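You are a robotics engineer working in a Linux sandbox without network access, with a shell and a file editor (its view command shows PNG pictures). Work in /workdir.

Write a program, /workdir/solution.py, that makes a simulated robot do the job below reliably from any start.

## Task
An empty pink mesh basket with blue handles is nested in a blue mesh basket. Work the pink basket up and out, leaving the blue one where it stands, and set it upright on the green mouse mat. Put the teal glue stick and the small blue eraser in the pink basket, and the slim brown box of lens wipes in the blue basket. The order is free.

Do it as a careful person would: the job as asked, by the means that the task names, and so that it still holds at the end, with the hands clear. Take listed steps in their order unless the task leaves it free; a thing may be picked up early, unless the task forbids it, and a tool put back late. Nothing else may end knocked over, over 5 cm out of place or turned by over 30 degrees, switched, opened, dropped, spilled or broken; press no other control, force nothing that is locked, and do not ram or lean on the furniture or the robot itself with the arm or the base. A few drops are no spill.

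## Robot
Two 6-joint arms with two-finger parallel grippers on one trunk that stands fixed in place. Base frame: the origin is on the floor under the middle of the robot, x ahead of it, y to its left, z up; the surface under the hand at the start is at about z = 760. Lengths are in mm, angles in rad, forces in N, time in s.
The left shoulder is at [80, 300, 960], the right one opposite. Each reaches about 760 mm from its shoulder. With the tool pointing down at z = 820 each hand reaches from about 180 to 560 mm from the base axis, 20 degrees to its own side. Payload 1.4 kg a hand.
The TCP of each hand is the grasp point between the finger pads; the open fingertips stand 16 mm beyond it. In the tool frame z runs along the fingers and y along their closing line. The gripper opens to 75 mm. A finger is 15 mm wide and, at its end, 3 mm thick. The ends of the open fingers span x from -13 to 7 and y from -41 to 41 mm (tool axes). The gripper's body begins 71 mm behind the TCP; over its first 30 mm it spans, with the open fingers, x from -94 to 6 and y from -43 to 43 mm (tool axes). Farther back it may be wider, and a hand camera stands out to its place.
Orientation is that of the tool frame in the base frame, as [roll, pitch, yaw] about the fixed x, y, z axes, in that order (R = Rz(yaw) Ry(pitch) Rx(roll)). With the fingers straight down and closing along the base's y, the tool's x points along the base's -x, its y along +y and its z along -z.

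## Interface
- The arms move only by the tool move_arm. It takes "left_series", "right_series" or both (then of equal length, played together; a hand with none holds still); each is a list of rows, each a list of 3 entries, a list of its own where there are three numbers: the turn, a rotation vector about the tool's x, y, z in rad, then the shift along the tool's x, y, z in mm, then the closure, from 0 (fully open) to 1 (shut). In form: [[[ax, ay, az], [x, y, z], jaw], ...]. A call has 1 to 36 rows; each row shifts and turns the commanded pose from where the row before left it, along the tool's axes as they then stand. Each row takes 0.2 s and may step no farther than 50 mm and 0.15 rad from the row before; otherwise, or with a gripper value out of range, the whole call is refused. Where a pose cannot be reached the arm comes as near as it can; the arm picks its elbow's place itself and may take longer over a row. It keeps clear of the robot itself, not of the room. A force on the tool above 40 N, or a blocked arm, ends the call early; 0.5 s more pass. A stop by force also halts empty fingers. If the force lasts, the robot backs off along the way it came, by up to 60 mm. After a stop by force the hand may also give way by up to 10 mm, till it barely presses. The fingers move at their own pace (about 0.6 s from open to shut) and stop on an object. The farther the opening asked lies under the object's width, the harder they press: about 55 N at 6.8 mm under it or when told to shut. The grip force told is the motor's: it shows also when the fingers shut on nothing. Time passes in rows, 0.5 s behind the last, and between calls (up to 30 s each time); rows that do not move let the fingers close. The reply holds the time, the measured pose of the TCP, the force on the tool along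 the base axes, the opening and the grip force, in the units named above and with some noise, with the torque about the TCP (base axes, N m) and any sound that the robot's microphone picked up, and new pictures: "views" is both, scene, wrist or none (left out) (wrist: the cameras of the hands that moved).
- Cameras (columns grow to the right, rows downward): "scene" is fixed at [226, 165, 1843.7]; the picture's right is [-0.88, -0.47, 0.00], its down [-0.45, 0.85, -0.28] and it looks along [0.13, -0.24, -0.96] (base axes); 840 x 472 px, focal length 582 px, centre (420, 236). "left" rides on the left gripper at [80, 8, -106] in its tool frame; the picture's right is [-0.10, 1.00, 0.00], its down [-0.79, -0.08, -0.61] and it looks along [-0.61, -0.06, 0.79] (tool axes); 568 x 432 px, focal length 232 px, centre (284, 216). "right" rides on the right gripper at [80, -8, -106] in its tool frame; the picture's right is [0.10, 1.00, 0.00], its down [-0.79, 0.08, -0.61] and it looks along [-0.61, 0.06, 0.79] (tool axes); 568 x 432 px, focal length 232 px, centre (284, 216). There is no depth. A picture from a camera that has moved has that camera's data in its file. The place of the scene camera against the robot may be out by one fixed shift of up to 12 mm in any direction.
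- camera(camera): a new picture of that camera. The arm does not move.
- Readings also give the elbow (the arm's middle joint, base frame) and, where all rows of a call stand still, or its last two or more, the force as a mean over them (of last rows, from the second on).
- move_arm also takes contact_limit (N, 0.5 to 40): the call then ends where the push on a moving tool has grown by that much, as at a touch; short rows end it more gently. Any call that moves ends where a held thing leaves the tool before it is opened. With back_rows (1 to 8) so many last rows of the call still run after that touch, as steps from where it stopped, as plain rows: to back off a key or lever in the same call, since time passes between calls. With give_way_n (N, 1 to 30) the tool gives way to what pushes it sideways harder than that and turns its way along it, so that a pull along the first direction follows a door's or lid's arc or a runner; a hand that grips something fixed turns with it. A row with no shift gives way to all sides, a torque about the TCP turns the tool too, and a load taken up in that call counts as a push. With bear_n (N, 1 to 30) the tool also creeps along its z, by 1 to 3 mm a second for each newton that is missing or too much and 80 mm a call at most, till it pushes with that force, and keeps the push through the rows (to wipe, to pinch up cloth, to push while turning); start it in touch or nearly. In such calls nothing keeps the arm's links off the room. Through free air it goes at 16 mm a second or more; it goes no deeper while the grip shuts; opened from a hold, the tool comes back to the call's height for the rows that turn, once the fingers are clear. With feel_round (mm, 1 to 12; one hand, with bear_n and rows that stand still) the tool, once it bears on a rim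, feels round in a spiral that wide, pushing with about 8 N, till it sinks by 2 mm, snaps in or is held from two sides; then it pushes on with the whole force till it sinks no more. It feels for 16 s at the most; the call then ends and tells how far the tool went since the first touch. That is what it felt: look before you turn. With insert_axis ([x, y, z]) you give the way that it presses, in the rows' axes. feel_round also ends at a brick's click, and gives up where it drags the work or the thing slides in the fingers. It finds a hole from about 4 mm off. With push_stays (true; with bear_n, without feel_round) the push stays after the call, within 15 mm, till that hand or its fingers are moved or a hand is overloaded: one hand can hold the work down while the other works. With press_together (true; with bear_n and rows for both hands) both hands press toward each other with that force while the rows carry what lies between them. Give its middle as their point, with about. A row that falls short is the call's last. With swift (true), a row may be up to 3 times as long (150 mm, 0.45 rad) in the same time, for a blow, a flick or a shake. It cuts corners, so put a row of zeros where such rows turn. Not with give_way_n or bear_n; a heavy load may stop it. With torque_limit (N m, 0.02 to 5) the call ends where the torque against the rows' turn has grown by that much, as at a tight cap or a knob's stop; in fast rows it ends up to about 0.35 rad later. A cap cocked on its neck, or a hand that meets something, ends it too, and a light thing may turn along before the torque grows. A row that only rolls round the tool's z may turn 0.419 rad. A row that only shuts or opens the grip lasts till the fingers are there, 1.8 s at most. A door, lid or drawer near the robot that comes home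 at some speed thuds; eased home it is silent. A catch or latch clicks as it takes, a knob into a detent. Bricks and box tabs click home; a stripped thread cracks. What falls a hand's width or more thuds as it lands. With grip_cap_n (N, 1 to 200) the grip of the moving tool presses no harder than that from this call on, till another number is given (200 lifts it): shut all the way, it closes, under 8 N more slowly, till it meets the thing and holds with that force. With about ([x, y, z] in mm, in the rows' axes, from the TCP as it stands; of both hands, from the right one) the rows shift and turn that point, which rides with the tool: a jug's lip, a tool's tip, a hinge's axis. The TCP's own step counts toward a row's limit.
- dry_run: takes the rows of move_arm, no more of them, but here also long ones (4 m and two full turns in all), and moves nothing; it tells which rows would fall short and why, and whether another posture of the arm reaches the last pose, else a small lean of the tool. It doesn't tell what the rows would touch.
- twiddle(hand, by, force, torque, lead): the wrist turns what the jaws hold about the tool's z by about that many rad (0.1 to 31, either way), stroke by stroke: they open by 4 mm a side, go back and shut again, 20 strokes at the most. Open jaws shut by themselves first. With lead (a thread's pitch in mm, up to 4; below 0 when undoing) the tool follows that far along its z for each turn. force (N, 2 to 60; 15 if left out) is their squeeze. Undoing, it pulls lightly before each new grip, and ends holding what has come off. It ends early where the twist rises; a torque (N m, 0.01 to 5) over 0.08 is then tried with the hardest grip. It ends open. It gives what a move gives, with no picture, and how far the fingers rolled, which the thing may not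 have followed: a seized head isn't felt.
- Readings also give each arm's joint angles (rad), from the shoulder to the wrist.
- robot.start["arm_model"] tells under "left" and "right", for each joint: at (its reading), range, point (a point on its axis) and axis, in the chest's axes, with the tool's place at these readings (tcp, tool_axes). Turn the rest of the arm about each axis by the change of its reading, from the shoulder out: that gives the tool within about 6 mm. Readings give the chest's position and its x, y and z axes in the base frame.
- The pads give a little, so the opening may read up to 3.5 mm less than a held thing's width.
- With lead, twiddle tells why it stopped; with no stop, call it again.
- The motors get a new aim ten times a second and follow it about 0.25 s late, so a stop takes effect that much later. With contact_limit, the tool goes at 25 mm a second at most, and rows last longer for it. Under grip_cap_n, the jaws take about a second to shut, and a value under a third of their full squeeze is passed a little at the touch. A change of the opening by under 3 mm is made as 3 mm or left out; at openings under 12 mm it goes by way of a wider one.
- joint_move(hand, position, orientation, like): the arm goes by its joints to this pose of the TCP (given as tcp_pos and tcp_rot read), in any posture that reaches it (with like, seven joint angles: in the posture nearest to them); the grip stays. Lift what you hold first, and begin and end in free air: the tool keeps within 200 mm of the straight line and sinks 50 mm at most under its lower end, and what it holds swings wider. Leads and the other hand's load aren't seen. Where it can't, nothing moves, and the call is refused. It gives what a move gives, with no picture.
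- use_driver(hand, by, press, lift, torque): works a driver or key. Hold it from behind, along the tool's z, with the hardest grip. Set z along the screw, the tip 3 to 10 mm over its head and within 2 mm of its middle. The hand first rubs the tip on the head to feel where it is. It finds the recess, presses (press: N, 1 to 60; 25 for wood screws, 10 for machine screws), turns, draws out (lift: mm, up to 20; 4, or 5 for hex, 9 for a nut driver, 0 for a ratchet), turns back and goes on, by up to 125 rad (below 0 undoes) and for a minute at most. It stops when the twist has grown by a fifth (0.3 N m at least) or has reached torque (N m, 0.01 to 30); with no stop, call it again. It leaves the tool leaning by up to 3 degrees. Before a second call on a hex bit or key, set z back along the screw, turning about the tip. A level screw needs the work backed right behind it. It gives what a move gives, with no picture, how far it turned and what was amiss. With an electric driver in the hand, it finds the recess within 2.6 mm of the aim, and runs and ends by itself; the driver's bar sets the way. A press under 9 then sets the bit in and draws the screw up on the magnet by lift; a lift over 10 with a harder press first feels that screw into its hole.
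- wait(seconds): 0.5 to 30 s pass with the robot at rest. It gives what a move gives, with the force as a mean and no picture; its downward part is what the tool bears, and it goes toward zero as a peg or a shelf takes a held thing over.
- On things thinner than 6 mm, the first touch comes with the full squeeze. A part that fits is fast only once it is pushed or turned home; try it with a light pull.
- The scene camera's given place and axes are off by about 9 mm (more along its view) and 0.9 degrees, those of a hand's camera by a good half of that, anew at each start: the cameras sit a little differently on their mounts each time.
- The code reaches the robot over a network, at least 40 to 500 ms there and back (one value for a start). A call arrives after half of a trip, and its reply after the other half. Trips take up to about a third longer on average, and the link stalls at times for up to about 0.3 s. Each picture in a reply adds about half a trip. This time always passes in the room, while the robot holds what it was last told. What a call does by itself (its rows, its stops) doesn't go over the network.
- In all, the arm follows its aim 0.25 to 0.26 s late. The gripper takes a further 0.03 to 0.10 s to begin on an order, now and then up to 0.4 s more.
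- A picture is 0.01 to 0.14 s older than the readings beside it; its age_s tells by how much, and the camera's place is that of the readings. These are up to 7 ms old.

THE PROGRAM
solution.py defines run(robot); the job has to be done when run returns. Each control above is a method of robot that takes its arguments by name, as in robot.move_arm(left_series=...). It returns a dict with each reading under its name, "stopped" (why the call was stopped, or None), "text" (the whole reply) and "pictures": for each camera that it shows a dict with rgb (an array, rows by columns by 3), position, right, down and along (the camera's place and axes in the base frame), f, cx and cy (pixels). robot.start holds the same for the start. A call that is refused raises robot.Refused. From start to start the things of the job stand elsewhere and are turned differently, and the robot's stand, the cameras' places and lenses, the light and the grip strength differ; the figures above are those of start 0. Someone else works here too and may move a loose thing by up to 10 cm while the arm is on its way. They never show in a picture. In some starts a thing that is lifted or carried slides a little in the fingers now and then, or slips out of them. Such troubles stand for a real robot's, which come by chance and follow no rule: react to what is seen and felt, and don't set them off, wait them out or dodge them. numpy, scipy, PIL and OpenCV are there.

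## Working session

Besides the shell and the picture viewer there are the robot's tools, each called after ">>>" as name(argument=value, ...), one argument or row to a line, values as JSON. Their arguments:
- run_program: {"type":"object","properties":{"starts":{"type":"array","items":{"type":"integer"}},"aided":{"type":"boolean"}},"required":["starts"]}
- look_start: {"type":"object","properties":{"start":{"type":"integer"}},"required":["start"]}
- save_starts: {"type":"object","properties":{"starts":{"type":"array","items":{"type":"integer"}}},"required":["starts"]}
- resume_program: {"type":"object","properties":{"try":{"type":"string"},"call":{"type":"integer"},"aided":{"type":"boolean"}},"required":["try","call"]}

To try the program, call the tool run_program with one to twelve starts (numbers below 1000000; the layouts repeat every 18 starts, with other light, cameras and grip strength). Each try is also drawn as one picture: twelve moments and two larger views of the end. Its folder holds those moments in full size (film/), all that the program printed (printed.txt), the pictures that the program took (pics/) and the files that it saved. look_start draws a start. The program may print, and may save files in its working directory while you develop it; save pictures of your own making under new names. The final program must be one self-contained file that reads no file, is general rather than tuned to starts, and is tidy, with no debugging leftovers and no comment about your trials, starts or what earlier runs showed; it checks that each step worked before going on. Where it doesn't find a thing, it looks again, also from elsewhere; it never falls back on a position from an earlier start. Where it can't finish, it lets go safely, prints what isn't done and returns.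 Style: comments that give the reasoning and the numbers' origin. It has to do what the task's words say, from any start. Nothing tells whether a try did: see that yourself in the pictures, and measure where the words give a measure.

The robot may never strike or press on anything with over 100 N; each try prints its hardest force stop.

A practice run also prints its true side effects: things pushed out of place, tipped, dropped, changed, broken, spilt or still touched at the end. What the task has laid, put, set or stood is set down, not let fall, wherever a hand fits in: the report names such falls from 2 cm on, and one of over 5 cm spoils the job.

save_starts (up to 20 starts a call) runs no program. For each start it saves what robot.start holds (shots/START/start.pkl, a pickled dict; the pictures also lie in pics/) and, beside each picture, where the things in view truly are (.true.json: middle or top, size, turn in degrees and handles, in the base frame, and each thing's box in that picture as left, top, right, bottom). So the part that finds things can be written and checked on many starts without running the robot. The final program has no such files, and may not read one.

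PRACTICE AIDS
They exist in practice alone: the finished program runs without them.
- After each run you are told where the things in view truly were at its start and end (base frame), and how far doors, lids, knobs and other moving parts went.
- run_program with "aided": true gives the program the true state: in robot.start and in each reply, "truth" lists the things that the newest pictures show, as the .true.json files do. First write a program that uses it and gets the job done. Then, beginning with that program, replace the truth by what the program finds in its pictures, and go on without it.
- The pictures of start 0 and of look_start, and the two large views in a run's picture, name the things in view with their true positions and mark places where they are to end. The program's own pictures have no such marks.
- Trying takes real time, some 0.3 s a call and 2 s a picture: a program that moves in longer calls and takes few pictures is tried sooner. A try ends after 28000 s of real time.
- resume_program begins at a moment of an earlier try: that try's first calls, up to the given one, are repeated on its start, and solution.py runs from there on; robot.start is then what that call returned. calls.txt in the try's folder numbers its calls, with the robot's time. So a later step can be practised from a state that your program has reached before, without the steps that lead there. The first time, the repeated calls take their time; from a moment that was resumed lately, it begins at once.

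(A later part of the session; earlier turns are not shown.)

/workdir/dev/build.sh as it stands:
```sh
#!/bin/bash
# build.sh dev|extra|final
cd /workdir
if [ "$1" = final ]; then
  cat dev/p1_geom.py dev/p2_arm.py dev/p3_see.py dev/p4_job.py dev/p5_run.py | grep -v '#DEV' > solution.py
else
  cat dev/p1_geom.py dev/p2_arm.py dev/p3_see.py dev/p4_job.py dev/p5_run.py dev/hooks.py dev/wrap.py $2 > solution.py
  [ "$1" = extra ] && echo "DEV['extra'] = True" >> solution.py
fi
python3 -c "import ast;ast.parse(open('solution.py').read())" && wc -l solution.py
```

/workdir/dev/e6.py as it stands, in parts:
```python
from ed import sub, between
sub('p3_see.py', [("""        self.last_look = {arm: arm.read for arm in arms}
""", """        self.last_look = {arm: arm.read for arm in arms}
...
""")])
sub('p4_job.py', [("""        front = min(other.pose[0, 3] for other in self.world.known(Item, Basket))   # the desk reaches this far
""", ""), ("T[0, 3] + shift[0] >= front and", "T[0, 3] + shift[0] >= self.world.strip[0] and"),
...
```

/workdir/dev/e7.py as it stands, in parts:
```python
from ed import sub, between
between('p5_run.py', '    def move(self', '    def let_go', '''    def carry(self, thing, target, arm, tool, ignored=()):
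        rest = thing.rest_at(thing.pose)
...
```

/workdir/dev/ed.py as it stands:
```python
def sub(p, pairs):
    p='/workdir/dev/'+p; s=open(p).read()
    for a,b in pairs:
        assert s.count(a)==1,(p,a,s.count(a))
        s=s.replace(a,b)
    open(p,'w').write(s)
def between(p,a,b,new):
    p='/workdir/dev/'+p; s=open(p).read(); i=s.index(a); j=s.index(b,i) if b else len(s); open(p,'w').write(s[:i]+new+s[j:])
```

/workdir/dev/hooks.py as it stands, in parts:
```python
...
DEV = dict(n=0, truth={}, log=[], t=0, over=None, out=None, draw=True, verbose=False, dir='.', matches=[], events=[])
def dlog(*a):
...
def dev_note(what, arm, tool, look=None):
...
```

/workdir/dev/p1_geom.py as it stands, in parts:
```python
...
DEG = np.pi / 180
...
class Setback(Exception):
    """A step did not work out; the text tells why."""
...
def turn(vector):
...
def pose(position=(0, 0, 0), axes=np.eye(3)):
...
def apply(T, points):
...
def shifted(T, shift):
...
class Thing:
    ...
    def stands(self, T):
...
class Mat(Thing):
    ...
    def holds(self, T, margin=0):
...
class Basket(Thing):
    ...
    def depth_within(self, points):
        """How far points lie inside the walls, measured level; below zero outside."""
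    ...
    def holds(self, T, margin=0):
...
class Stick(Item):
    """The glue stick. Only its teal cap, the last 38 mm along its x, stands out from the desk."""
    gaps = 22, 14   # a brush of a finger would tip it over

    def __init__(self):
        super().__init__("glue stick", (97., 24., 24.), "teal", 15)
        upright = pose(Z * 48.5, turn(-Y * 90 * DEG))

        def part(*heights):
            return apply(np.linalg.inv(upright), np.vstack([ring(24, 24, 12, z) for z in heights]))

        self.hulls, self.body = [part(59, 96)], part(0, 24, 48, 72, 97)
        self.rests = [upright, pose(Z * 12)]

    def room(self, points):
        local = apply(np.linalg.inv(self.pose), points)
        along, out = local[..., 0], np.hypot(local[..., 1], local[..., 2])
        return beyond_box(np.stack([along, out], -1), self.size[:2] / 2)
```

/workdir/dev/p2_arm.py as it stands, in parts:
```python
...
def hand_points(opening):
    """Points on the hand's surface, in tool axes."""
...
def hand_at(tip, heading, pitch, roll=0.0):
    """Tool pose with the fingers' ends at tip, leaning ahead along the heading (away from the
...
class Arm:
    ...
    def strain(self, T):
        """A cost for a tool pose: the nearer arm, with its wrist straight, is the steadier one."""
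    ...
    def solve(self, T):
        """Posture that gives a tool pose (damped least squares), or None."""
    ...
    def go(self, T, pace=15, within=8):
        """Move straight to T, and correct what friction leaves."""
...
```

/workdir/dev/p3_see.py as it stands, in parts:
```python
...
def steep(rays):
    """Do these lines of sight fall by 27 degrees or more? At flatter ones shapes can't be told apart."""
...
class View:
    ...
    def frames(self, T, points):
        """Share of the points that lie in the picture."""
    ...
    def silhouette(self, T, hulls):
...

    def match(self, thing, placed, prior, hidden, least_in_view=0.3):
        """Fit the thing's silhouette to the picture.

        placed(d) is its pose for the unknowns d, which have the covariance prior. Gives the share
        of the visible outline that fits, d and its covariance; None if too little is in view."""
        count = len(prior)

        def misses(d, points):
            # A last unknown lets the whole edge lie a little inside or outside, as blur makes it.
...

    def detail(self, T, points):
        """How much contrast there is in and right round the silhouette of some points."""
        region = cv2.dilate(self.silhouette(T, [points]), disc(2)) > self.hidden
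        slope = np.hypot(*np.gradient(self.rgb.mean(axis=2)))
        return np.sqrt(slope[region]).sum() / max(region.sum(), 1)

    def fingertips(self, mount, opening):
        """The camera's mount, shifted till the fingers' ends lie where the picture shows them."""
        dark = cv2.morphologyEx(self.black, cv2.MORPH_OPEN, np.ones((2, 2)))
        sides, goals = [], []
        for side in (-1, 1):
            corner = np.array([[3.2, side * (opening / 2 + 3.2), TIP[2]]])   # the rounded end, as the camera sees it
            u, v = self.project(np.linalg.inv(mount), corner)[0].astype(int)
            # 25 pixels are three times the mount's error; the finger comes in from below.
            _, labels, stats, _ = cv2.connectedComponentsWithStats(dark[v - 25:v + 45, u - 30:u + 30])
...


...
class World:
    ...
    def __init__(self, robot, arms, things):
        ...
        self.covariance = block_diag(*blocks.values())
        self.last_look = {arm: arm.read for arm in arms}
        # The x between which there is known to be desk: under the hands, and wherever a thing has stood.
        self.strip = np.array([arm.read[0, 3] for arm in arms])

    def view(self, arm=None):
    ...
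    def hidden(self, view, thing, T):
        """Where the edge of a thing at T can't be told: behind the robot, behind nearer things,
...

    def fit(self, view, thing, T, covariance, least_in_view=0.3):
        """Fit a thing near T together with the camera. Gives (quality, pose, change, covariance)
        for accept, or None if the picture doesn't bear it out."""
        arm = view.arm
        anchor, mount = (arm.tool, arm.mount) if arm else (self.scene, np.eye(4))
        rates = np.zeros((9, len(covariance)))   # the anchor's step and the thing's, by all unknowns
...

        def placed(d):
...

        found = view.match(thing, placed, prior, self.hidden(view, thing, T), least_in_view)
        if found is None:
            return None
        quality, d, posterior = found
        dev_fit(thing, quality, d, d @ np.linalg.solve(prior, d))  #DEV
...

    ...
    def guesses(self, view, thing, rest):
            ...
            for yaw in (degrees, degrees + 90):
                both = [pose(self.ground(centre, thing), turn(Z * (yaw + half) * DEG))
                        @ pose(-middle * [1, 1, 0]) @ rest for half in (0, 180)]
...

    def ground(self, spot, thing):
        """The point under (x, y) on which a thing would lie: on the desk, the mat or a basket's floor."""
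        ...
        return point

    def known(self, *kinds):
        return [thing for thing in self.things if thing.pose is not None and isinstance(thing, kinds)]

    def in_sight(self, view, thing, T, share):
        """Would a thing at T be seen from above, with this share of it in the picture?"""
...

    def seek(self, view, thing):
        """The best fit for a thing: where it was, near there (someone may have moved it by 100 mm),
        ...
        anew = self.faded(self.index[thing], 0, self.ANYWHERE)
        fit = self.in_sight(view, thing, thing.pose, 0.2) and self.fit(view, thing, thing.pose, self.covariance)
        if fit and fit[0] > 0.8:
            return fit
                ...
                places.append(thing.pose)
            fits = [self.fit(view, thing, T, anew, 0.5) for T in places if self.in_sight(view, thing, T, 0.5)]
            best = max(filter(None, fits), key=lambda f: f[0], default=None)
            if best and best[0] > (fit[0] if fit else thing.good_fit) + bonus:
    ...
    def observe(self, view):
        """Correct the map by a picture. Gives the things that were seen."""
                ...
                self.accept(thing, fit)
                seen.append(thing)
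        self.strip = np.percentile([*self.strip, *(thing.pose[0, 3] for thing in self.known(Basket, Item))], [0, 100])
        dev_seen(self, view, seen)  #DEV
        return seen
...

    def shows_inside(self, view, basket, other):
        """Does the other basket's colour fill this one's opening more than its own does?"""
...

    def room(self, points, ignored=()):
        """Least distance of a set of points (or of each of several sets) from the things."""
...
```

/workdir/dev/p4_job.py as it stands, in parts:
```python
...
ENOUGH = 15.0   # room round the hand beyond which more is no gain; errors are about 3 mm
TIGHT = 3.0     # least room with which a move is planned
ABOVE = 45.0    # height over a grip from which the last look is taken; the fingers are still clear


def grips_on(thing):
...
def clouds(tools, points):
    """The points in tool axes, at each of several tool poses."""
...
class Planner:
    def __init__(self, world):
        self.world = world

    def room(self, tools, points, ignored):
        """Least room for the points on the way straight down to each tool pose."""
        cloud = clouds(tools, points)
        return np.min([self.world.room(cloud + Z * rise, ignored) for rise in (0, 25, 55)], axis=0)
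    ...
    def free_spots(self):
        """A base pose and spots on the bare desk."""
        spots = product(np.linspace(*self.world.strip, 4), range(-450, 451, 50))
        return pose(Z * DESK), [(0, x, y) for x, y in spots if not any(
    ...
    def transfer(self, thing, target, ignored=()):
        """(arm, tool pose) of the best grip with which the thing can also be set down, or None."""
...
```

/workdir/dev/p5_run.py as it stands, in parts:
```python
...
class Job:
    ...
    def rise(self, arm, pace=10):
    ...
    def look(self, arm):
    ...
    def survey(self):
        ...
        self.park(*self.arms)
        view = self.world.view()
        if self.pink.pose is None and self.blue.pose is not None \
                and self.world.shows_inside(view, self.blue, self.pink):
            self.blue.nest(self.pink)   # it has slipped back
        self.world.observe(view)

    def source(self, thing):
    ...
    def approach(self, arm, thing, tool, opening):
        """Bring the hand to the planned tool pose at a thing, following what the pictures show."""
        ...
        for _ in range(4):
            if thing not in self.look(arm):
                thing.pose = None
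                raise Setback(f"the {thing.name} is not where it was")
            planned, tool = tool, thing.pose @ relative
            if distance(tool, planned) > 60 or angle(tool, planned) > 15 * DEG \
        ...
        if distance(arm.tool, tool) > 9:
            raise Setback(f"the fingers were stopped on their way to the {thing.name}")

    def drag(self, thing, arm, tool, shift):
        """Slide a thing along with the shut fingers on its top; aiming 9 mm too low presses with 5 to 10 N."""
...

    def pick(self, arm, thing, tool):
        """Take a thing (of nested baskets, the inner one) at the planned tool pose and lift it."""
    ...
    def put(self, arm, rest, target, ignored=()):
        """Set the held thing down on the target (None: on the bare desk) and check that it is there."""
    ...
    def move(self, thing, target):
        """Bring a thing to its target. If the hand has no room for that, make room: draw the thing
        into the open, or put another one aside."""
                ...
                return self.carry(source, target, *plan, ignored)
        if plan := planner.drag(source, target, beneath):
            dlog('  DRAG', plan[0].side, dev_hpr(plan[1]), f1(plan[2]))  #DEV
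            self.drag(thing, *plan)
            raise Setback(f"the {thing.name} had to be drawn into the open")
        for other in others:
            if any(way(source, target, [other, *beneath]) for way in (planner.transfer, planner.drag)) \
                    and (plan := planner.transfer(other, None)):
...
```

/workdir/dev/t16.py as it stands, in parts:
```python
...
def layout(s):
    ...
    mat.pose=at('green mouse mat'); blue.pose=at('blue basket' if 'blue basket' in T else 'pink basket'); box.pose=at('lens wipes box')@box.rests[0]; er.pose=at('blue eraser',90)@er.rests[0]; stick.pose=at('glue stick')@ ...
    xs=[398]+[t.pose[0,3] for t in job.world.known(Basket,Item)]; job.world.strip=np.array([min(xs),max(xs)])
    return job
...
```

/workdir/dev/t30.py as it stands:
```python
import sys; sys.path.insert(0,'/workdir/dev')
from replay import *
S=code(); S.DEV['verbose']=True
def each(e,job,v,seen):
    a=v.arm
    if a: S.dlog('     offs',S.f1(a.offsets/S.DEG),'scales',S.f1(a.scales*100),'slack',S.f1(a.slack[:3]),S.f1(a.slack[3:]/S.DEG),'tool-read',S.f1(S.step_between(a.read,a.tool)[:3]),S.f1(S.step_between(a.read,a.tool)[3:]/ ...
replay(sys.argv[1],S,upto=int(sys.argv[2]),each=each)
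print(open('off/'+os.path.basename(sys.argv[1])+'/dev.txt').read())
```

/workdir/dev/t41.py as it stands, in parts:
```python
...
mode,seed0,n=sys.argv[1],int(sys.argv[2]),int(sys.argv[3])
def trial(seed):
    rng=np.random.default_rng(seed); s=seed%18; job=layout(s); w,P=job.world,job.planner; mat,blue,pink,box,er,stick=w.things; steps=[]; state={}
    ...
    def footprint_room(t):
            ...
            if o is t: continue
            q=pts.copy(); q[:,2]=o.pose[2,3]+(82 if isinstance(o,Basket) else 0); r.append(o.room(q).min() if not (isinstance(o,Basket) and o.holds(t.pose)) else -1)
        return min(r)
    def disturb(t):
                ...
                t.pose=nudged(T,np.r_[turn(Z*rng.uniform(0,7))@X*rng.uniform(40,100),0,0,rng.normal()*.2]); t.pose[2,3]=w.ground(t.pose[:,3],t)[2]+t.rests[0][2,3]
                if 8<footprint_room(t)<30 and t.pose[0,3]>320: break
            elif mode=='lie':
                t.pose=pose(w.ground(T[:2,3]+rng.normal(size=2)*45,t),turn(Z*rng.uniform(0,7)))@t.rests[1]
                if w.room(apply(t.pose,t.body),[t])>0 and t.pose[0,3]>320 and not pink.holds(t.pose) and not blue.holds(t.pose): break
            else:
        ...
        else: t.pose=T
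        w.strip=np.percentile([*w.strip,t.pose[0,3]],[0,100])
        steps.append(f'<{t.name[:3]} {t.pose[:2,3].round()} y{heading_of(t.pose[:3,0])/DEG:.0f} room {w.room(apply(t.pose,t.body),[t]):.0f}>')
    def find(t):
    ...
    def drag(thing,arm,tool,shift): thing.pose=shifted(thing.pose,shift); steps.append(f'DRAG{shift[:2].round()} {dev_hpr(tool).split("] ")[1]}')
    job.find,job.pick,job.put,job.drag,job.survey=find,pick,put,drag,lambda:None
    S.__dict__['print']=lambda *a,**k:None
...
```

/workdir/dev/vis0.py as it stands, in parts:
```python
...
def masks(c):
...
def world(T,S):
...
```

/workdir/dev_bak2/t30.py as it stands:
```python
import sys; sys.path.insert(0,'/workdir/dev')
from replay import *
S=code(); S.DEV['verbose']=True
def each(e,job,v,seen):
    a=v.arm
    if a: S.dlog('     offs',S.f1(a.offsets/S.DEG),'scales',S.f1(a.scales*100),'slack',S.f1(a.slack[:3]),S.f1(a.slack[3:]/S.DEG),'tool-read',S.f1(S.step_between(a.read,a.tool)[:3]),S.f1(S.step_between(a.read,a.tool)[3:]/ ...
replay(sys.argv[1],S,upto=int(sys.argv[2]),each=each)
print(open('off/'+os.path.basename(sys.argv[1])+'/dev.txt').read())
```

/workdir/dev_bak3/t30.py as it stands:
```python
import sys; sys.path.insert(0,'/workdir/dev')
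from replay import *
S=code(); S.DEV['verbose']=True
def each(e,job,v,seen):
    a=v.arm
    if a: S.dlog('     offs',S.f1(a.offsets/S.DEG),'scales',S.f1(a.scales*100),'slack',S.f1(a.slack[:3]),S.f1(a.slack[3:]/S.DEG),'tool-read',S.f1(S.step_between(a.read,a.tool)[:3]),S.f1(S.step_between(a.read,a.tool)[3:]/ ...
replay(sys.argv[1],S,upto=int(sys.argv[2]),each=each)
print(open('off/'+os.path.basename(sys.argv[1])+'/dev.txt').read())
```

View /workdir/pics/v.png

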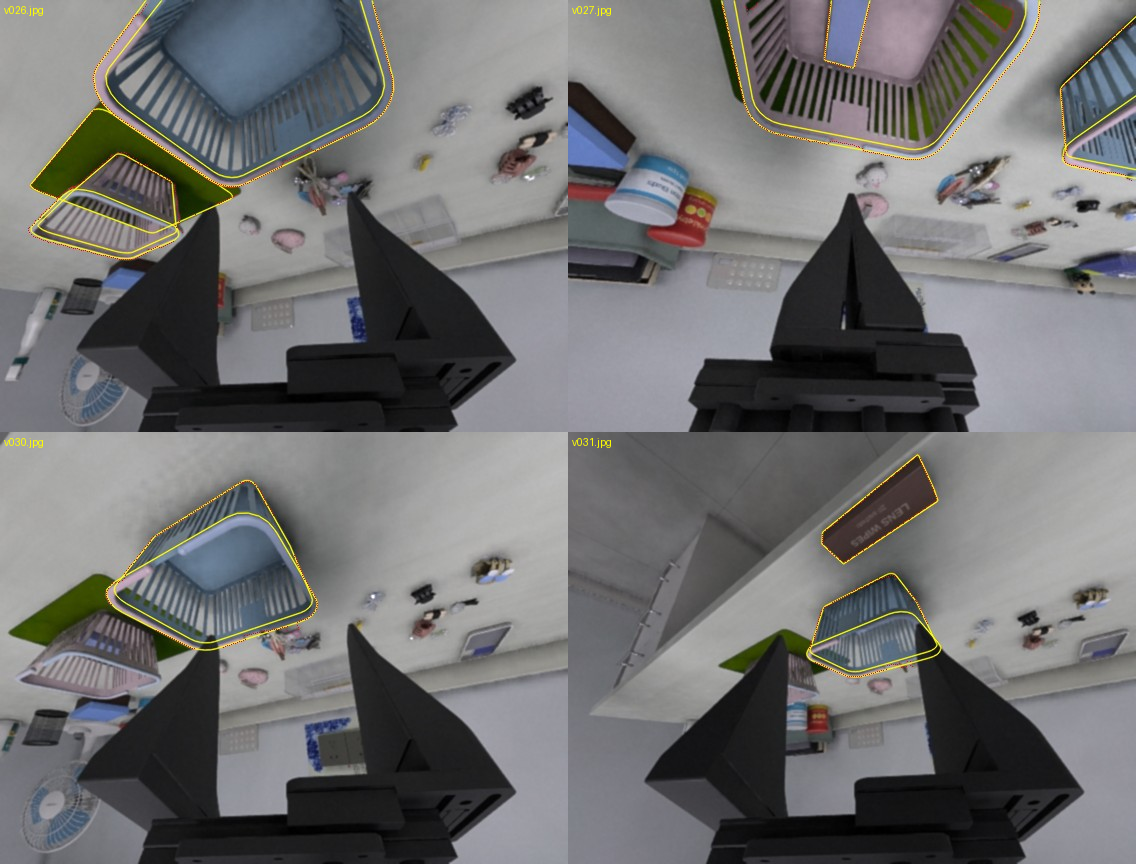

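```bash
cd /workdir && export OMP_NUM_THREADS=1 OPENBLAS_NUM_THREADS=1; python3 dev/t30.py runs/015_start24 27 | sed -n '/V25/,$p' | cut -c1-220; python3 dev/t33.py runs/015_start2*
```

```text
  V25 scene: gree q0.98/1.0 [ 548 -235  760]; blue q0.92/1.0 [501  38 760]; pink q0.91/1.0 e[ 9 -4 0]-0d; box  q0.89/1.0 e[11 -3 0]-1d; eras q0.89/1.0 e[10 -5 0]-0d 
      fit green mouse mat q 0.85 maha 12.7 [ 10.2  27.9 -14.7] [-0.5  3.5  0.2] [-0.4 -0.6] 0.3
      fit blue basket q 0.33 maha 43.6 [-0.1 -5.4  4.4] [1.2 0.7 0.4] [-4.1  5.1] 0.3
      fit blue basket q 0.89 maha 3.7 [-0.8  1.7  4.3] [0.5 0.1 0.1] [ 1.3 -0.4] 0.4
      fit blue basket q 0.20 maha 3.5 [-0.   3.   4.2] [0.3 0.3 0. ] [0.2 0.7] 25.6
      fit blue basket q 0.88 maha 4.0 [-0.8  1.6  4.3] [0.5 0.1 0.1] [-4.2 21.8] 0.6
      fit pink basket q 0.69 maha 8.0 [ 0.1 -1.8 -0.1] [ 0.1 -0.1 -0.2] [-0.1  2.1] 0.6
      fit pink basket q 0.80 maha 6.9 [-0.9 -3.8 -0.1] [0.5 0.  0.3] [1.1 9.3] 1.6
  V26 left: gree q0.85/0.6 [ 548 -235  760]; blue q0.89/0.7 e[ 5 15 0]1d; pink q0.80/1.0 e[9 5 0]1d 
     offs [-1.9  1.9 -2.4  2.9 -2.3 -1.7] scales [-4.7  0.6 -1.2 -0.1 -0.  -0. ] slack [1.2 1.2 0.4] [ 0.1  0.3 -0.1] tool-read [  7.5  26.  -10.1] [0.3 3.6 0.8]
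      fit blue basket q 0.19 maha 11.4 [-4.1  3.   1.2] [0.6 0.2 0.2] [ 1.  -1.2] 0.5
      fit blue basket q 0.77 maha 11.3 [ 0.3 -0.6  2. ] [ 0.3  0.2 -0. ] [-18.8  99.2] -53.6
      fit blue basket q 0.12 maha 5.9 [-0.3 -0.3  1.8] [ 0.3 -0.1  0. ] [69.5 29.8] -27.8
      fit pink basket q 0.91 maha 14.1 [ 0.6  5.8 -2.5] [ 0.3 -0.1  0.1] [-0.8 -2.5] -1.0
      fit eraser q 0.96 maha 15.4 [-0.  -3.1 -0. ] [-0.2  0.  -0. ] [0.3 3. ] 0.1
  V27 right: blue q0.77/0.6 e[ -8 -21 0]-87d; pink q0.91/0.6 e[ 9 -2 0]0d; eras q0.96/0.8 e[ 9 -2 0]-0d 
     offs [ 0.4 -0.6  0.9 -2.5  2.1  2.5] scales [-0.3  1.2  0.4  0.5  0.4 -0.2] slack [ 1.   1.  -0.3] [0.3 0.1 0.1] tool-read [8.2 0.8 2. ] [-0.3 -2.2 -2.6]

runs/015_start24 #15:blue[ 0 -3  0] #29:blue[ 1 -3  0] #44:pink[ 1  1 -2] #65:pink[2 0 0]
runs/015_start25 #15:blue[ 0 -2  0] #21:blue[-1 18  0]
runs/015_start26 #15:blue[ 0 -2  0] #17:blue[0 3 0] #29:blue[ 0 -5  0] #173:pink[  1 -30  -1]
runs/015_start27 #14:blue[ 1 -3  0] #16:blue[-3  2  0] #28:blue[ 0 -3  0] #80:pink[2 0 0]
```

```bash
cd /workdir && sed -n '/FORCED SLIP glue/,/MOVE box/p' runs/015_start26/dev.txt | cut -c1-230 | sed 's/; lens wipe.*held/ held/; s/; lens wipe.*//'
```

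```text
FORCED SLIP glue [ 44.2 -26.4 115.6]
  [321s #148] r 5r  tool [377.6 -94.  964. ] open 24.1 F [1.3, 1.6, -0.9]  
  [322s #149] r 2r  tool [377.6 -93.9 964. ] open 29.0 F [-1.6, -1.2, -1.1]  heard: thud
  [326s #150] r 8r  tool [ 445.6 -155.1  965.3] open 0.0 F [-0.7, 0.7, -0.3]  
SETBACK the glue stick slipped out of the fingers
MOVE glue stick
  [332s #151] r 26r  tool [ 197.9 -593.8  927.6] open 0.0 F [-2.6, 4.2, -1.4]  
  V53 scene: gree q0.93/0.9 [ 503 -184  760]; blue q0.97/1.0 [455  94 760]; pink q0.88/1.0 e[12 -3 0]-1d; box  q0.93/1.0 e[21 5 0]-1d; eras q0.83/1.0 e[12 -2 0]-1d; glue q0.86/1.0 e[-7 34 36] tilt90 
  PLAN glue stick 13.1 r [308  27 843] h45 p30 r-0 | 12.9 r [310  26 843] h60 p30 r0
  [343s #153] r 31r  tool [271.9 -10.2 923.8] open 0.0 F [2.7, 3.1, 1.0]  
  [345s #154] r 3r  tool [271.9 -10.4 923.7] open 45.8 F [0.9, 1.3, 0.6]  
  V54 right: gree q0.98/0.5 e[13 -4 -1]-1d; blue q0.83/0.8 e[16 -1 0]-1d; pink q0.72/0.5 e[12 -4 0]-1d; glue q0.84/0.9 e[-15 50 -1] tilt90 
SETBACK things lie otherwise than planned round the glue stick
MOVE glue stick
  PLAN glue stick 2.6 r [309  44 780] h121 p22 r0 | 1.7 r [308  46 780] h121 p15 r-0
  [356s #156] r 30r  tool [331.8   7.8 900.5] open 45.8 F [-3.7, -3.1, -1.5]  
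  [358s #157] r 3r  tool [331.8   7.9 900.5] open 45.8 F [-4.3, -3.0, -0.9]  
  V55 right: blue q0.94/0.5 e[16 -1 0]-1d; glue q0.64/1.0 e[-15 50 -1] tilt90 
  [361s #159] r 9r  tool [308.5  44.2 824.3] open 45.8 F [-3.3, -4.1, 1.2]  
  V56 right: blue q0.84/0.4 e[15 0 0]-1d; glue q0.62/0.8 e[-15 50 -1] tilt90 
  descend: want [309  44 780] h120 p22 r-0 off [ 1.  -1.7 43.5] [-0.1  0.4  0.6]
  [364s #161] r 4r  tool [308.8  43.5 802.2] open 45.8 F [2.6, 2.3, 1.1]  
  [366s #162] r 6r  tool [308.9  43.5 781. ] open 45.8 F [-1.4, -1.3, 2.3]  
  at grip: want [309  44 780] h120 p22 r-0 off [-0.3 -0.   0.6] [-0.2 -0.1  0. ]
  X57 pink bask [ 464 -180  802] y-89 t0; glue stic [321  -1 773] y-149 t90; blue eras [ 347 -202  768] y179 t0
  [369s #164] r 3r g tool [307.9  42.2 778.6] open 24.1 F [0.6, -1.0, 1.6]  
  [375s #165] r 28r  tool [311.7  40.5 903.3] open 24.1 F [4.0, 4.2, -0.9]  
  lifted: want [309  44 780] h121 p22 r0 off [  2.5  -3.9 122.9] [-0.3 -0.3 -1.1]
  X58 pink bask [ 464 -180  802] y-89 t0; glue stic [322   0 896] y-149 t90; blue eras [ 347 -202  768] y179 t0 held e[-14 46 1] tilt90
  place: want [ 476 -190  784] h90 p22 r-0 off [-164.6  230.9  119.8] [-0.3 -0.2 30.2]
  [380s #167] r 16r  tool [ 471.9 -189.1  900.1] open 24.1 F [-5.6, 0.1, -2.3]  
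  [381s #168] r 2r  tool [ 475.  -189.2  899.9] open 24.1 F [-5.3, -0.5, -1.3]  
    load glue stick q 0.40 [-1.  -0.9 -2.1] [-0.1 -0.4 -0.2] tilt 1 e[11 56 2] tilt88
  V59 right: pink q0.78/0.6 e[12 -4 0]-0d; eras q0.90/0.6 e[12 -2 0]-1d 
  place: want [ 476 -190  784] h91 p22 r0 off [ -3.    1.4 117.7] [ 0.6  0.3 -0.5]
  [383s #170] r 2r  tool [ 475.  -192.3  901.5] open 24.1 F [-8.7, -0.8, -1.6]  
  [385s #171] r 7r  tool [ 477.2 -188.9  868.6] open 24.1 F [-0.7, -1.9, 1.6]  
  [388s #172] r 7r  tool [ 477.2 -190.2  835.6] open 24.1 F [-0.7, 1.0, 2.4]  
  [390s #173] r 7r  tool [ 472.4 -191.7  794.5] open 23.8 F [-7.7, -0.2, 0.3]  
  [392s #174] r 6r  tool [ 478.9 -189.1  780.9] open 23.8 F [0.2, -0.9, 2.0]  
  [393s #175] r 1r  tool [ 478.9 -189.1  780.9] open 23.8 F [0.2, -0.2, -1.1]  
  down: want [ 476 -190  784] h91 p22 r0 off [ 2.7  1.3 -2.7] [ 0.3 -0.4  0.1]
  X60 pink bask [ 465 -212  802] y-90 t0; glue stic [ 469 -232  797] y-153 t114; blue eras [ 347 -202  768] y179 t0 held e[ 10 50 -23] tilt114
  [395s #177] r 3r  tool [ 478.8 -189.1  780.8] open 38.0 F [-1.3, -0.7, -0.5]  
  [399s #178] r 17r  tool [ 478.9 -189.2  901.4] open 38.0 F [0.2, 0.1, -1.2]  
  V61 right: blue q0.89/0.4 [454  94 760]; pink q0.83/0.5 e[12 -7 0]-1d; eras q0.93/0.5 e[12 -2 0]-1d; glue q0.65/1.0 e[11 53 -1] tilt90 
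MOVE box of lens wipes
```

```bash
cd /workdir && sed -n '/FORCED SLIP glue/,/MOVE box/p' runs/015_start25/dev.txt | cut -c1-230 | sed 's/; lens wipe.*held/ held/; s/; lens wipe.*//' | tail -32
```

```text
  [254s #104] r 2r  tool [ 462.  -285.6  899.8] open 24.2 F [6.6, -1.8, -0.1]  
  [256s #105] r 8r  tool [ 461.5 -285.5  868. ] open 24.2 F [-0.8, -0.1, 1.8]  
  [258s #106] r 8r  tool [ 463.3 -285.7  832.2] open 24.2 F [-0.3, 0.0, 2.6]  
  [261s #107] r 8r  tool [ 461.8 -287.3  798.7] open 24.2 F [-0.2, -0.4, 2.4]  
  [263s #108] r 7r  tool [ 462.7 -284.8  794.5] open 24.2 F [-3.4, -1.5, 11.5]  
  [264s #109] r 1r  tool [ 463.1 -284.6  796.7] open 24.2 F [-0.3, -0.2, 4.3]  
  down: want [ 462 -285  781] h89 p22 r-0 off [ 1.   0.4 15.5] [-0.  -0.3 -0.5]
  X32 pink bask [ 468 -279  802] y-90 t0; glue stic [ 470 -281  793] y179 t90; blue eras [ 470 -305  773] y0 t0 held e[-6 3 0] tilt90
  [266s #111] r 3r  tool [ 462.8 -284.1  796.5] open 38.2 F [-1.8, 0.5, 1.8]  
  [270s #112] r 17r  tool [ 462.4 -283.2  896.8] open 38.2 F [-0.9, 0.2, -2.5]  
  V33 right: pink q0.81/0.6 e[-5 1 0]-1d; eras q0.25/1.0 NO; glue q0.28/1.0 NO 
MOVE glue stick
  [279s #114] r 31r  tool [ 198.6 -596.2  934.4] open 38.2 F [1.8, -3.6, 1.1]  
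  V34 scene: gree q0.98/0.8 [ 485 -278  760]; blue q0.97/1.0 [433  18 760]; pink q0.79/1.0 e[-5 1 0]-0d; box  q0.88/1.0 e[-4 4 0]-0d; glue q0.62/1.0 NO -glue
  [287s #116] l 33r  tool [443.2  21.8 935.7] open 75.0 F [-2.5, 3.1, 0.0]  
  V35 left: gree q0.95/0.4 [ 486 -279  760]; blue q0.93/0.7 e[-3 2 0]-0d; pink q0.79/0.9 e[-4 -1 0]-1d -glue
  [295s #118] l 32r  tool [194.9 592.7 936. ] open 75.0 F [-0.4, -1.7, -0.5]  
  [300s #119] r 22r  tool [ 474.6 -277.9  937. ] open 38.2 F [-1.8, -0.3, -0.5]  
  V36 right: blue q0.79/0.5 [436  18 760]; pink q0.90/0.6 e[-5 -1 0]-0d; eras q0.41/1.0 NO; glue q0.17/1.0 NO -glue
  [307s #121] r 22r  tool [ 202.7 -597.2  934.6] open 38.2 F [1.9, -3.7, 0.9]  
  [311s #122] l 17r  tool [324.6 399.8 935. ] open 75.0 F [-0.9, 0.8, -0.4]  
  V37 left: box  q0.92/0.9 e[0 2 0]-1d -glue
  [315s #124] l 12r  tool [461.7 395.2 932.1] open 75.0 F [-6.2, -0.1, -2.0]  
  V38 left: box  q0.97/0.7 e[1 1 0]-0d -glue
  [320s #126] l 17r  tool [466.1 134.  934.6] open 75.0 F [-5.5, 2.4, -1.7]  
  V39 left: blue q0.92/0.9 e[-1 2 0]-0d; box  q0.92/0.8 e[1 1 0]-1d -glue
  [323s #128] l 11r  tool [325.3 131.3 935.3] open 75.0 F [3.1, -2.2, 0.5]  
  V40 left: blue q0.81/0.8 e[-1 1 0]-0d; box  q0.80/1.0 e[1 0 0]-1d -glue
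  [330s #130] l 27r  tool [195.7 596.2 937.2] open 75.0 F [0.3, -1.2, 0.3]  
  [336s #131] r 27r  tool [ 321.1 -133.8  933.9] open 38.2 F [4.1, 2.7, 0.4]  
  V41 right: gree q0.98/0.4 e[-4 -1 -1]-0d; blue q0.89/0.8 e[-2 2 0]-0d; pink q0.83/0.6 e[-4 -1 0]-1d; glue q0.86/0.5 e[ 20 -14 -16] tilt90 
MOVE box of lens wipes
```

```bash
cd /workdir && grep -n "glue q.*tilt90" runs/015_start2[5-7]/dev.txt | sed 's/: .*glue/ glue/' | cut -c1-100; python3 dev/mont.py 3 1 1 runs/015_start26/v054.jpg runs/015_start26/v055.jpg runs/015_start26/v059.jpg  runs/015_start25/v028.jpg runs/015_start25/v033.jpg runs/015_start25/v036.jpg
```

```text
runs/015_start25/dev.txt:123 glue q0.86/1.0 e[-7 2 0] tilt90 
runs/015_start25/dev.txt:128 glue q0.92/1.0 e[-6 2 0] tilt90 
runs/015_start25/dev.txt:130 glue q0.94/1.0 e[-5 2 0] tilt90 
runs/015_start25/dev.txt:177 glue q0.86/0.5 e[ 20 -14 -16] tilt90 
runs/015_start26/dev.txt:229 glue q0.86/1.0 e[-7 34 36] tilt90 
runs/015_start26/dev.txt:233 glue q0.84/0.9 e[-15 50 -1] tilt90 
runs/015_start26/dev.txt:239 glue q0.64/1.0 e[-15 50 -1] tilt90 
runs/015_start26/dev.txt:241 glue q0.62/0.8 e[-15 50 -1] tilt90 
runs/015_start26/dev.txt:267 glue q0.65/1.0 e[11 53 -1] tilt90 
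runs/015_start26/dev.txt:293 glue q0.83/1.0 e[11 54 -1] tilt90 
runs/015_start26/dev.txt:327 glue q0.83/1.0 e[10 55 -1] tilt90 
```

View /workdir/pics/v.png

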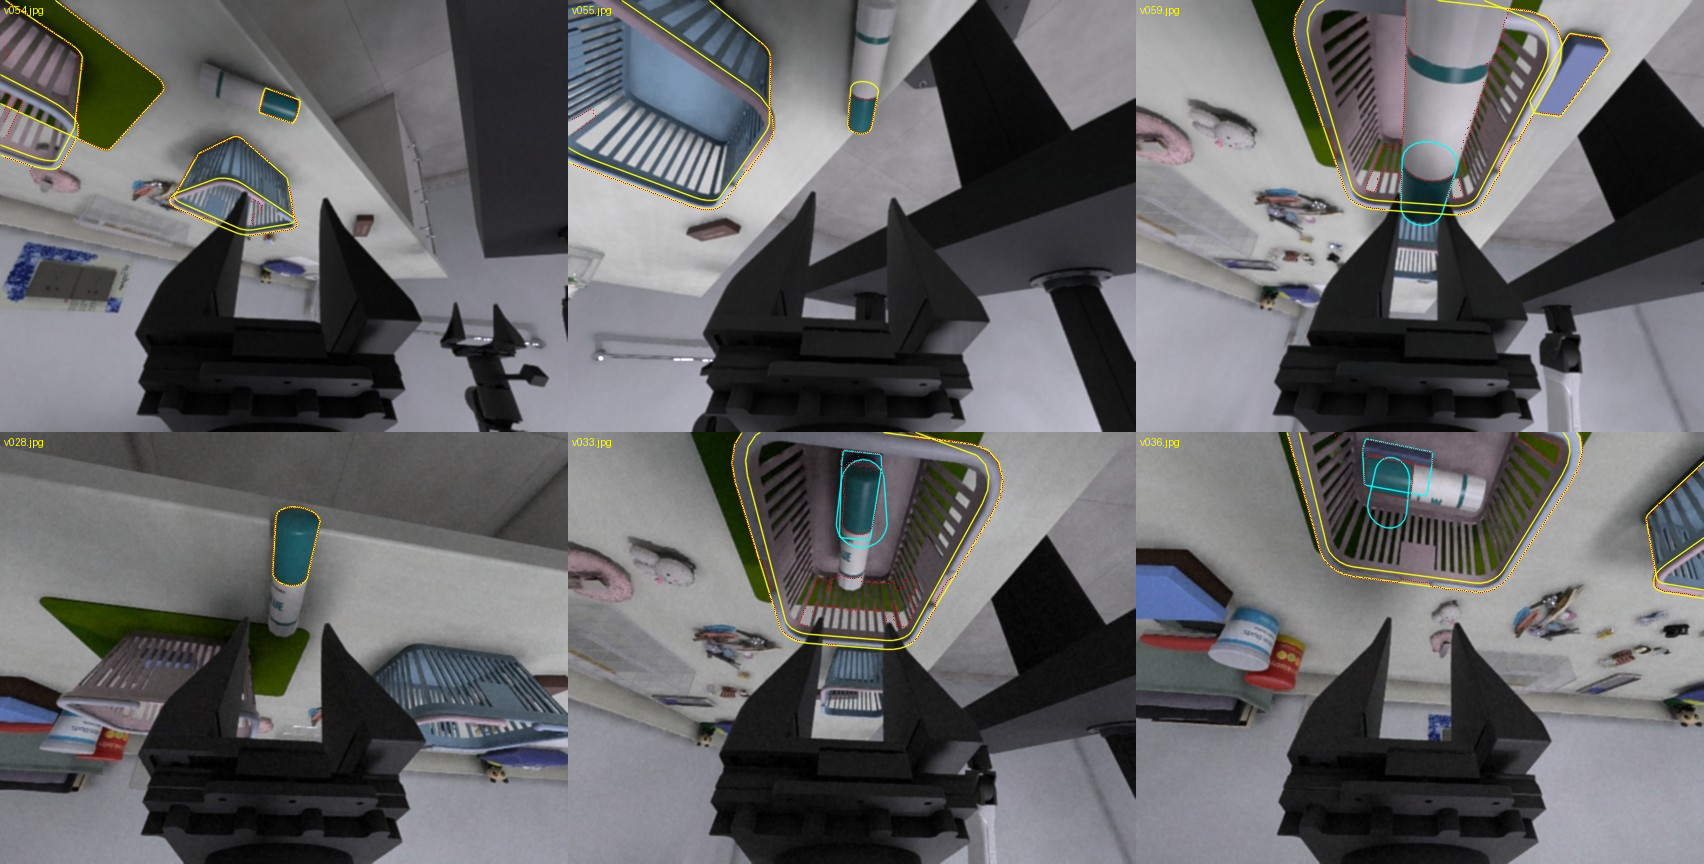

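```bash
cd /workdir/dev && cat > e8.py <<'E'
from ed import sub, between
sub('p1_geom.py', [('''    gaps = 22, 14   # a brush of a finger would tip it over
''', '''    gaps = 22, 14    # a brush of a finger would tip it over
    good_fit = 0.5   # when it lies, its body may hide an end of the cap
'''), ('''        self.hulls, self.body = [part(59, 96)], part(0, 24, 48, 72, 97)
        self.rests = [upright, pose(Z * 12)]
''', '''        self.hulls, self.label, self.body = [part(59, 96)], part(5, 45), part(0, 24, 48, 72, 97)
        self.rests = [upright, pose(Z * 12)]
        self.reversal = pose(X * 58, turn(Z * 180 * DEG))   # leaves the cap in place
''')])
between('p3_see.py', '    def detail(self', '    def fingertips', '''    def teal_print(self, T, points):
        """Strength of the teal in the silhouette of some points, even of lines too fine for the mask."""
        red, green, blue = self.rgb[self.silhouette(T, [points]) > self.hidden].T
        return np.percentile(np.r_[0, np.minimum(green, blue) - red - np.abs(blue - green)], 97)

''')
sub('p3_see.py', [("""        # The x between which there is known to be desk: under the hands, and wherever a thing has stood.
        self.strip = np.array([arm.read[0, 3] for arm in arms])
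""", ""), ("""        self.strip = np.percentile([*self.strip, *(thing.pose[0, 3] for thing in self.known(Basket, Item))], [0, 100])
""", """                if isinstance(thing, Stick) and not thing.stands(thing.pose):
                    self.orient(view, thing)
"""),
('''    def fit(self, view, thing, T, covariance, least_in_view=0.3):
        """Fit a thing near T together with the camera. Gives (quality, pose, change, covariance)
        for accept, or None if the picture doesn't bear it out."""
        arm = view.arm
''', '''    def fit(self, view, thing, T, covariance, least_in_view):
        """Fit a thing near T together with the camera. Gives (quality, pose, change, covariance)
        for accept, or None if the picture doesn't bear it out or shows too small a share of it."""
        arm, camera, shape = view.arm, self.camera(view), np.vstack(thing.hulls)
        if not steep(T[:3, 3] - camera[:3, 3]) or view.frames(np.linalg.inv(camera) @ T, shape) < least_in_view:
            return None
'''), ('''        found = view.match(thing, placed, prior, self.hidden(view, thing, T), least_in_view)
        if found is None:
            return None
''', '''        found = view.match(thing, placed, prior, self.hidden(view, thing, T), max(least_in_view, 0.3))
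        if found is None or view.frames(placed(found[1]), shape) < least_in_view:
            return None
'''), ("def match(self, thing, placed, prior, hidden, least_in_view=0.3)", "def match(self, thing, placed, prior, hidden, least_in_view)"),
('''        fit = self.in_sight(view, thing, thing.pose, 0.2) and self.fit(view, thing, thing.pose, self.covariance)
''', '''        fit = thing.pose is not None and self.fit(view, thing, thing.pose, self.covariance, 0.2)
'''), ('''            fits = [self.fit(view, thing, T, anew, 0.5) for T in places if self.in_sight(view, thing, T, 0.5)]
''', '''            fits = [self.fit(view, thing, T, anew, 0.5) for T in places]
''')])
between('p3_see.py', '    def in_sight(self', '    def seek', '')
between('p3_see.py', '                both = [pose(', '    def ground', '''                yield pose(self.ground(centre, thing), turn(Z * yaw * DEG)) @ pose(-middle * [1, 1, 0]) @ rest

    def orient(self, view, stick):
        """The outline doesn't tell on which side of its cap a lying glue stick is. That is the side
        with room for it, and there the one with the teal ring and lettering of its label."""
        def evidence(T):
            has_room = self.room(apply(T, stick.body), [stick]) > -8
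            return has_room + view.teal_print(np.linalg.inv(self.camera(view)) @ T, stick.label)

        dev_orient(evidence(stick.pose), evidence(stick.pose @ stick.reversal))  #DEV
        if evidence(stick.pose @ stick.reversal) > evidence(stick.pose) + 0.01:   # more than grain gives
            self.put(stick, stick.pose @ stick.reversal)

''')
between('p3_see.py', '    def shows_inside', '    def room(self, points, ignored', '''    def colour_inside(self, view, basket, thing):
        """Share of a basket's mouth through which a thing's colour shows."""
        mouth = view.silhouette(np.linalg.inv(self.camera(view)) @ basket.pose, [basket.MOUTH])
        return np.sum(mouth & view.masks[thing.hallmark]) / max(mouth.sum(), 1)

''')
between('p4_job.py', '    def drag(self', None, '''    def push(self, thing, target, ignored=()):
        """(arm, tool pose, shift) that pushes a lying thing to where it can be gripped, or None.
        From that pose the shut fingers first DIP behind the thing, which gets them under a rim, too."""
        if isinstance(thing, Basket) or thing.stands(thing.pose):
            return None
        T, body, arms, ignored = thing.pose, apply(thing.pose, thing.body), self.world.arms, [thing, *ignored]
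        shifts = []
        for way, length in product(range(0, 360, 30), (20, 45, 70)):
            shift = turn(Z * way * DEG) @ X * length
            rooms = self.world.room(body + np.linspace(0, shift, 6)[:, None], ignored)
            reach = min(np.linalg.norm((T[:3, 3] + shift - arm.pivots[0])[:2]) for arm in arms)
            if T[0, 3] + shift[0] > min(T[0, 3] - 1, self.strip[0]) and rooms.min() > min(rooms[0] - 1, ENOUGH):
                shifts.append((min(rooms[-1], 60) - length / 8 - reach / 5, shift))
        hand = hand_points(0)
        leans = np.array(list(product(range(0, 360, 30), (20, 35), (0, -20, 20, -40, 40))))
        tools = [hand_at(np.zeros(3), *lean * DEG) for lean in leans]
        tools = [shifted(tool, -min(apply(tool, hand), key=lambda point: point[2])) for tool in tools]
        for _, shift in sorted(shifts, key=lambda option: -option[0])[:12]:
            # The fingers' lowest corner goes 7 mm behind the thing, at half its height.
            line = T[:3, 3] - np.outer(np.arange(80), shift / np.linalg.norm(shift))
            behind = np.array([shifted(tool, line[np.argmax(thing.room(line) > 7)]) for tool in tools])
            rooms = np.min([self.room(behind @ np.linalg.inv(DIP), hand, ignored),
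                            self.world.room(clouds(behind, hand), ignored),
                            self.room([shifted(tool, shift) for tool in behind], hand, ignored)], axis=0)
            options = [(min(room, ENOUGH) - abs(lean[2]) / 5 - arm.strain(tool), arm, tool)
                       for room, lean, tool in zip(rooms, leans, behind) for arm in arms if room > TIGHT]
            thing.pose = shifted(T, shift)
            helps, thing.pose = options and self.transfer(thing, target, ignored), T
            for _, arm, tool in sorted(options, key=lambda option: -option[0]) if helps else ():
                start = tool @ np.linalg.inv(DIP)
                if all(arm.solve(P) is not None for P in (shifted(start, Z * ABOVE), tool, shifted(tool, shift))):
                    return arm, start, shift
        return None
''')
sub('p4_job.py', [('''the fingers are still clear
''', '''the fingers are still clear
DIP = pose(Z * 25)   # the way along the fingers from over a lying thing to behind it
'''), ('''        self.world = world
''', '''        self.world = world
        # Only between the x at which things were first seen to stand is there known to be free desk.
        xs = [thing.pose[0, 3] for thing in world.known(Basket, Item)]
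        self.strip = min(xs), max(xs)
'''), ("*self.world.strip", "*self.strip")])
between('p5_run.py', '    def drag(self', '    def pick', '''    def push(self, thing, arm, tool, shift):
        behind = self.approach(arm, thing, tool, 0) @ DIP
        arm.go(behind, pace=4, within=4)
        dev_note('behind', arm, behind, look=self.world)  #DEV
        arm.go(shifted(behind, shift), pace=5)
        dev_note('pushed', arm, shifted(behind, shift), look=self.world)  #DEV
        self.world.put(thing, shifted(thing.pose, shift))
        self.rise(arm)
        if thing not in self.look(arm):
            thing.pose = None

''')
sub('p5_run.py', [('''            raise Setback(f"the fingers were stopped on their way to the {thing.name}")
''', '''            raise Setback(f"the fingers were stopped on their way to the {thing.name}")
        return tool
'''), ("planner.drag(source, target, beneath)", "planner.push(source, target, beneath)"), ("self.drag(thing, *plan)", "self.push(thing, *plan)"), ("planner.drag))", "planner.push))"),
("had to be drawn into", "had to be pushed into"), ("make room: draw the thing", "make room: push the thing"),
('''        if self.pink.pose is None and self.blue.pose is not None \\
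                and self.world.shows_inside(view, self.blue, self.pink):
''', '''        if self.pink.pose is None and self.blue.pose is not None and not self.blue.inner \\
                and world.colour_inside(view, self.blue, self.pink) > world.colour_inside(view, self.blue, self.blue):
'''), ('''        view = self.world.view()
''', '''        world = self.world
        view = world.view()
'''), ('''        self.world.observe(view)
''', '''        world.observe(view)
'''),
('''                if thing not in self.look(arm):
                    thing.pose = None
                return
''', '''                # On top of another thing its outline won't fit, but its colour shows: the cap, which is
                # the smallest patch, fills about 2 % of the basket's mouth.
                view = self.world.view(arm)
                if thing not in self.world.observe(view) and not (
                        isinstance(target, Basket) and self.world.colour_inside(view, target, thing) > 0.005):
                    thing.pose = None
                return
''')])
open('hooks.py','a').write('''def dev_orient(a, b): dlog(f"      orient {a:.3f} reversed {b:.3f}")
''')
E
python3 e8.py; grep -n "planner\b\|Planner" p5_run.py t16.py t41.py | head -30
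```

```text
p5_run.py:19:        self.planner = Planner(self.world)
p5_run.py:103:                    or self.planner.room([tool], hand_points(opening), [thing])[0] < TIGHT - 2:
p5_run.py:166:            plan = self.planner.place(arm, thing, rest, arm.hold, target, ignored, like=tool)
p5_run.py:230:        source, planner = self.source(thing), self.planner
p5_run.py:236:            if plan := planner.transfer(source, target, ignored):
p5_run.py:238:        if plan := planner.push(source, target, beneath):
p5_run.py:243:            if any(way(source, target, [other, *beneath]) for way in (planner.transfer, planner.push)) \
p5_run.py:244:                    and (plan := planner.transfer(other, None)):
t16.py:1:# planner on the true layouts
t16.py:15:    job=layout(s); P,w=job.planner,job.world; line=f'{s:2d}'
t41.py:6:    rng=np.random.default_rng(seed); s=seed%18; job=layout(s); w,P=job.world,job.planner; mat,blue,pink,box,er,stick=w.things; steps=[]; state={}
```

```bash
cd /workdir/dev && cat > e9.py <<'E'
from ed import sub, between
sub('p4_job.py', [('''        # Only between the x at which things were first seen to stand is there known to be free desk.
        xs = [thing.pose[0, 3] for thing in world.known(Basket, Item)]
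        self.strip = min(xs), max(xs)
''', ''), ("*self.strip", "*self.world.strip()"), ("self.strip[0]", "self.world.strip()[0]")])
sub('p3_see.py', [("""        self.last_look = {arm: arm.read for arm in arms}
""", """        self.last_look = {arm: arm.read for arm in arms}
        self.first_x = {}   # where each thing stood when it was first seen
"""), ("""                seen.append(thing)
""", """                seen.append(thing)
                self.first_x.setdefault(thing, thing.pose[0, 3])
"""), ("""    def known(self""", """    def strip(self):
        \"\"\"The x between which there is known to be desk.\"\"\"
        return min(self.first_x.values()), max(self.first_x.values())

    def known(self""")])
sub('t16.py', [("xs=[398]+[t.pose[0,3] for t in job.world.known(Basket,Item)]; job.world.strip=np.array([min(xs),max(xs)])", "job.world.first_x={t:t.pose[0,3] for t in job.world.known(Thing)}")])
sub('t41.py', [("        w.strip=np.percentile([*w.strip,t.pose[0,3]],[0,100])\n", ""), ("job.drag,", "job.push,"), ("t.pose[0,3]>320: break\n            elif", "t.pose[0,3]>blue.pose[0,3]-140: break\n            elif"), ("if 8<footprint_room(t)<30", "if LO<footprint_room(t)<HI"), ("def trial", "LO,HI=map(int,sys.argv[4:6]) if sys.argv[4:] else (8,30)\ndef trial"),
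("t.pose[0,3]>320 and not", "t.pose[0,3]>blue.pose[0,3]-160 and not"), ("return min(r)", "return min(r) if w.room(pts,[t])>0 else -99"),
("r.append(o.room(q).min() if not (isinstance(o,Basket) and o.holds(t.pose)) else -1)", "r.append((-o.depth_within(q)-3).min() if isinstance(o,Basket) else o.room(q).min())")])
E
python3 e9.py; cd /workdir; dev/build.sh extra; cd dev;  export OMP_NUM_THREADS=1 OPENBLAS_NUM_THREADS=1; (timeout 560 python3 t41.py move 0 36 -15 20 > off/mc_a.txt 2>&1 &); timeout 560 python3 t41.py move 54 36 -15 20 > off/mc_b.txt 2>&1; sleep 10; cat off/mc_a.txt off/mc_b.txt | grep -v "OK pin <era[^>]*> era glu box [0-9]*s\|OK pin era glu <box[^>]*> box [0-9]*s" | cut -c1-250; cat off/mc_[ab].txt | wc -l
```

```text
1404 solution.py
0 0 OK pin <era [ 459. -182.] y144 room 7> DRAG[-70.   0.] h-0 p35 r-20 era glu box 16s
2 2 OK pin <era [327. -25.] y-120 room 1> DRAG[ 39. -23.] h0 p35 r20 era glu box 17s
4 4 OK pin <era [ 431. -340.] y-131 room 12> DRAG[-61.  35.] h-30 p20 r40 era glu box 6s
5 5 OK pin <era [ 375. -162.] y48 room 17> DRAG[-45.   0.] h60 p35 r-40 era glu box 21s
7 7 FAIL pin <era [ 398. -287.] y81 room 5> glu box {'gree': [490.0, -280.0], 'blue': [440.0, 0.0], 'pink': [466.0, -280.0], 'box ': [440.0, 0.0], 'eras': [398.0, -287.0], 'glue': [466.0, -280.0]} 40s
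8 8 OK pin <era [ 376. -238.] y-96 room 29> DRAG[-61. -35.] h-90 p20 r40 era glu box 7s
11 11 OK pin <era [ 422. -198.] y-91 room 13> glu-aside DRAG[-39. -23.] h60 p20 r-40 era glu box 21s
14 14 OK pin <era [ 331. -177.] y73 room 6> DRAG[-22.  39.] h-60 p35 r20 era glu box 19s
15 15 OK pin <era [ 484. -313.] y-109 room 17> DRAG[-45.   0.] h0 p20 r40 era glu box 8s
16 16 OK pin <era [464. -77.] y-141 room 24> DRAG[-70.   0.] h-0 p35 r-20 era glu box 17s
17 17 OK pin <era [ 457. -305.] y-79 room 19> DRAG[-39. -23.] h90 p35 r-40 era glu box 5s
23 5 OK pin era glu <box [468. 225.] y-135 room 4> DRAG[-35.  61.] h-30 p35 r-20 box 9s
24 6 OK pin era glu <box [410. 125.] y-104 room 17> DRAG[-35.  61.] h-90 p20 r40 box 6s
29 11 OK pin era glu <box [451. 154.] y50 room 1> DRAG[-61.  35.] h-30 p35 r-40 box 6s
33 15 OK pin era glu <box [512. 174.] y-133 room 9> DRAG[-61.  35.] h-30 p35 r-20 box 8s
56 2 OK pin <era [ 368. -149.] y-98 room 36> DRAG[-39. -23.] h60 p20 r-40 era glu box 17s
59 5 OK pin <era [ 391. -110.] y51 room 17> DRAG[-61. -35.] h60 p35 r-40 era glu box 18s
60 6 OK pin <era [ 460. -326.] y8 room 11> DRAG[-70.   0.] h0 p20 r40 era glu box 7s
61 7 OK pin <era [ 383. -227.] y97 room 22> DRAG[-61. -35.] h90 p35 r-40 era glu box 16s
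63 9 OK pin <era [387. -63.] y-32 room 3> DRAG[-35. -61.] h-60 p20 r40 era glu box 19s
65 11 FAIL pin <era [ 446. -230.] y-91 room 10> glu box {'gree': [540.0, -230.0], 'blue': [490.0, 50.0], 'pink': [516.0, -230.0], 'box ': [490.0, 50.0], 'eras': [446.0, -230.0], 'glue': [516.0, -230.0]} 38s
70 16 OK pin <era [474. -85.] y-165 room 17> DRAG[-70.   0.] h-0 p20 r-20 era glu box 19s
78 6 FAIL pin era glu <box [422. 106.] y-93 room 0> {'gree': [540.0, -230.0], 'blue': [490.0, 50.0], 'pink': [516.0, -230.0], 'box ': [422.0, 106.0], 'eras': [516.0, -244.0], 'glue': [500.0, -200.0]} 37s
79 7 OK pin era glu <box [452. 105.] y-174 room 12> DRAG[-35.  61.] h-0 p20 r-40 box 8s
81 9 OK pin era glu <box [466. 176.] y-140 room 7> DRAG[-35.  61.] h-30 p35 r-20 box 11s
87 15 OK pin era glu <box [488. 164.] y-170 room 28> DRAG[-35.  61.] h-30 p35 r-40 box 7s
72
```

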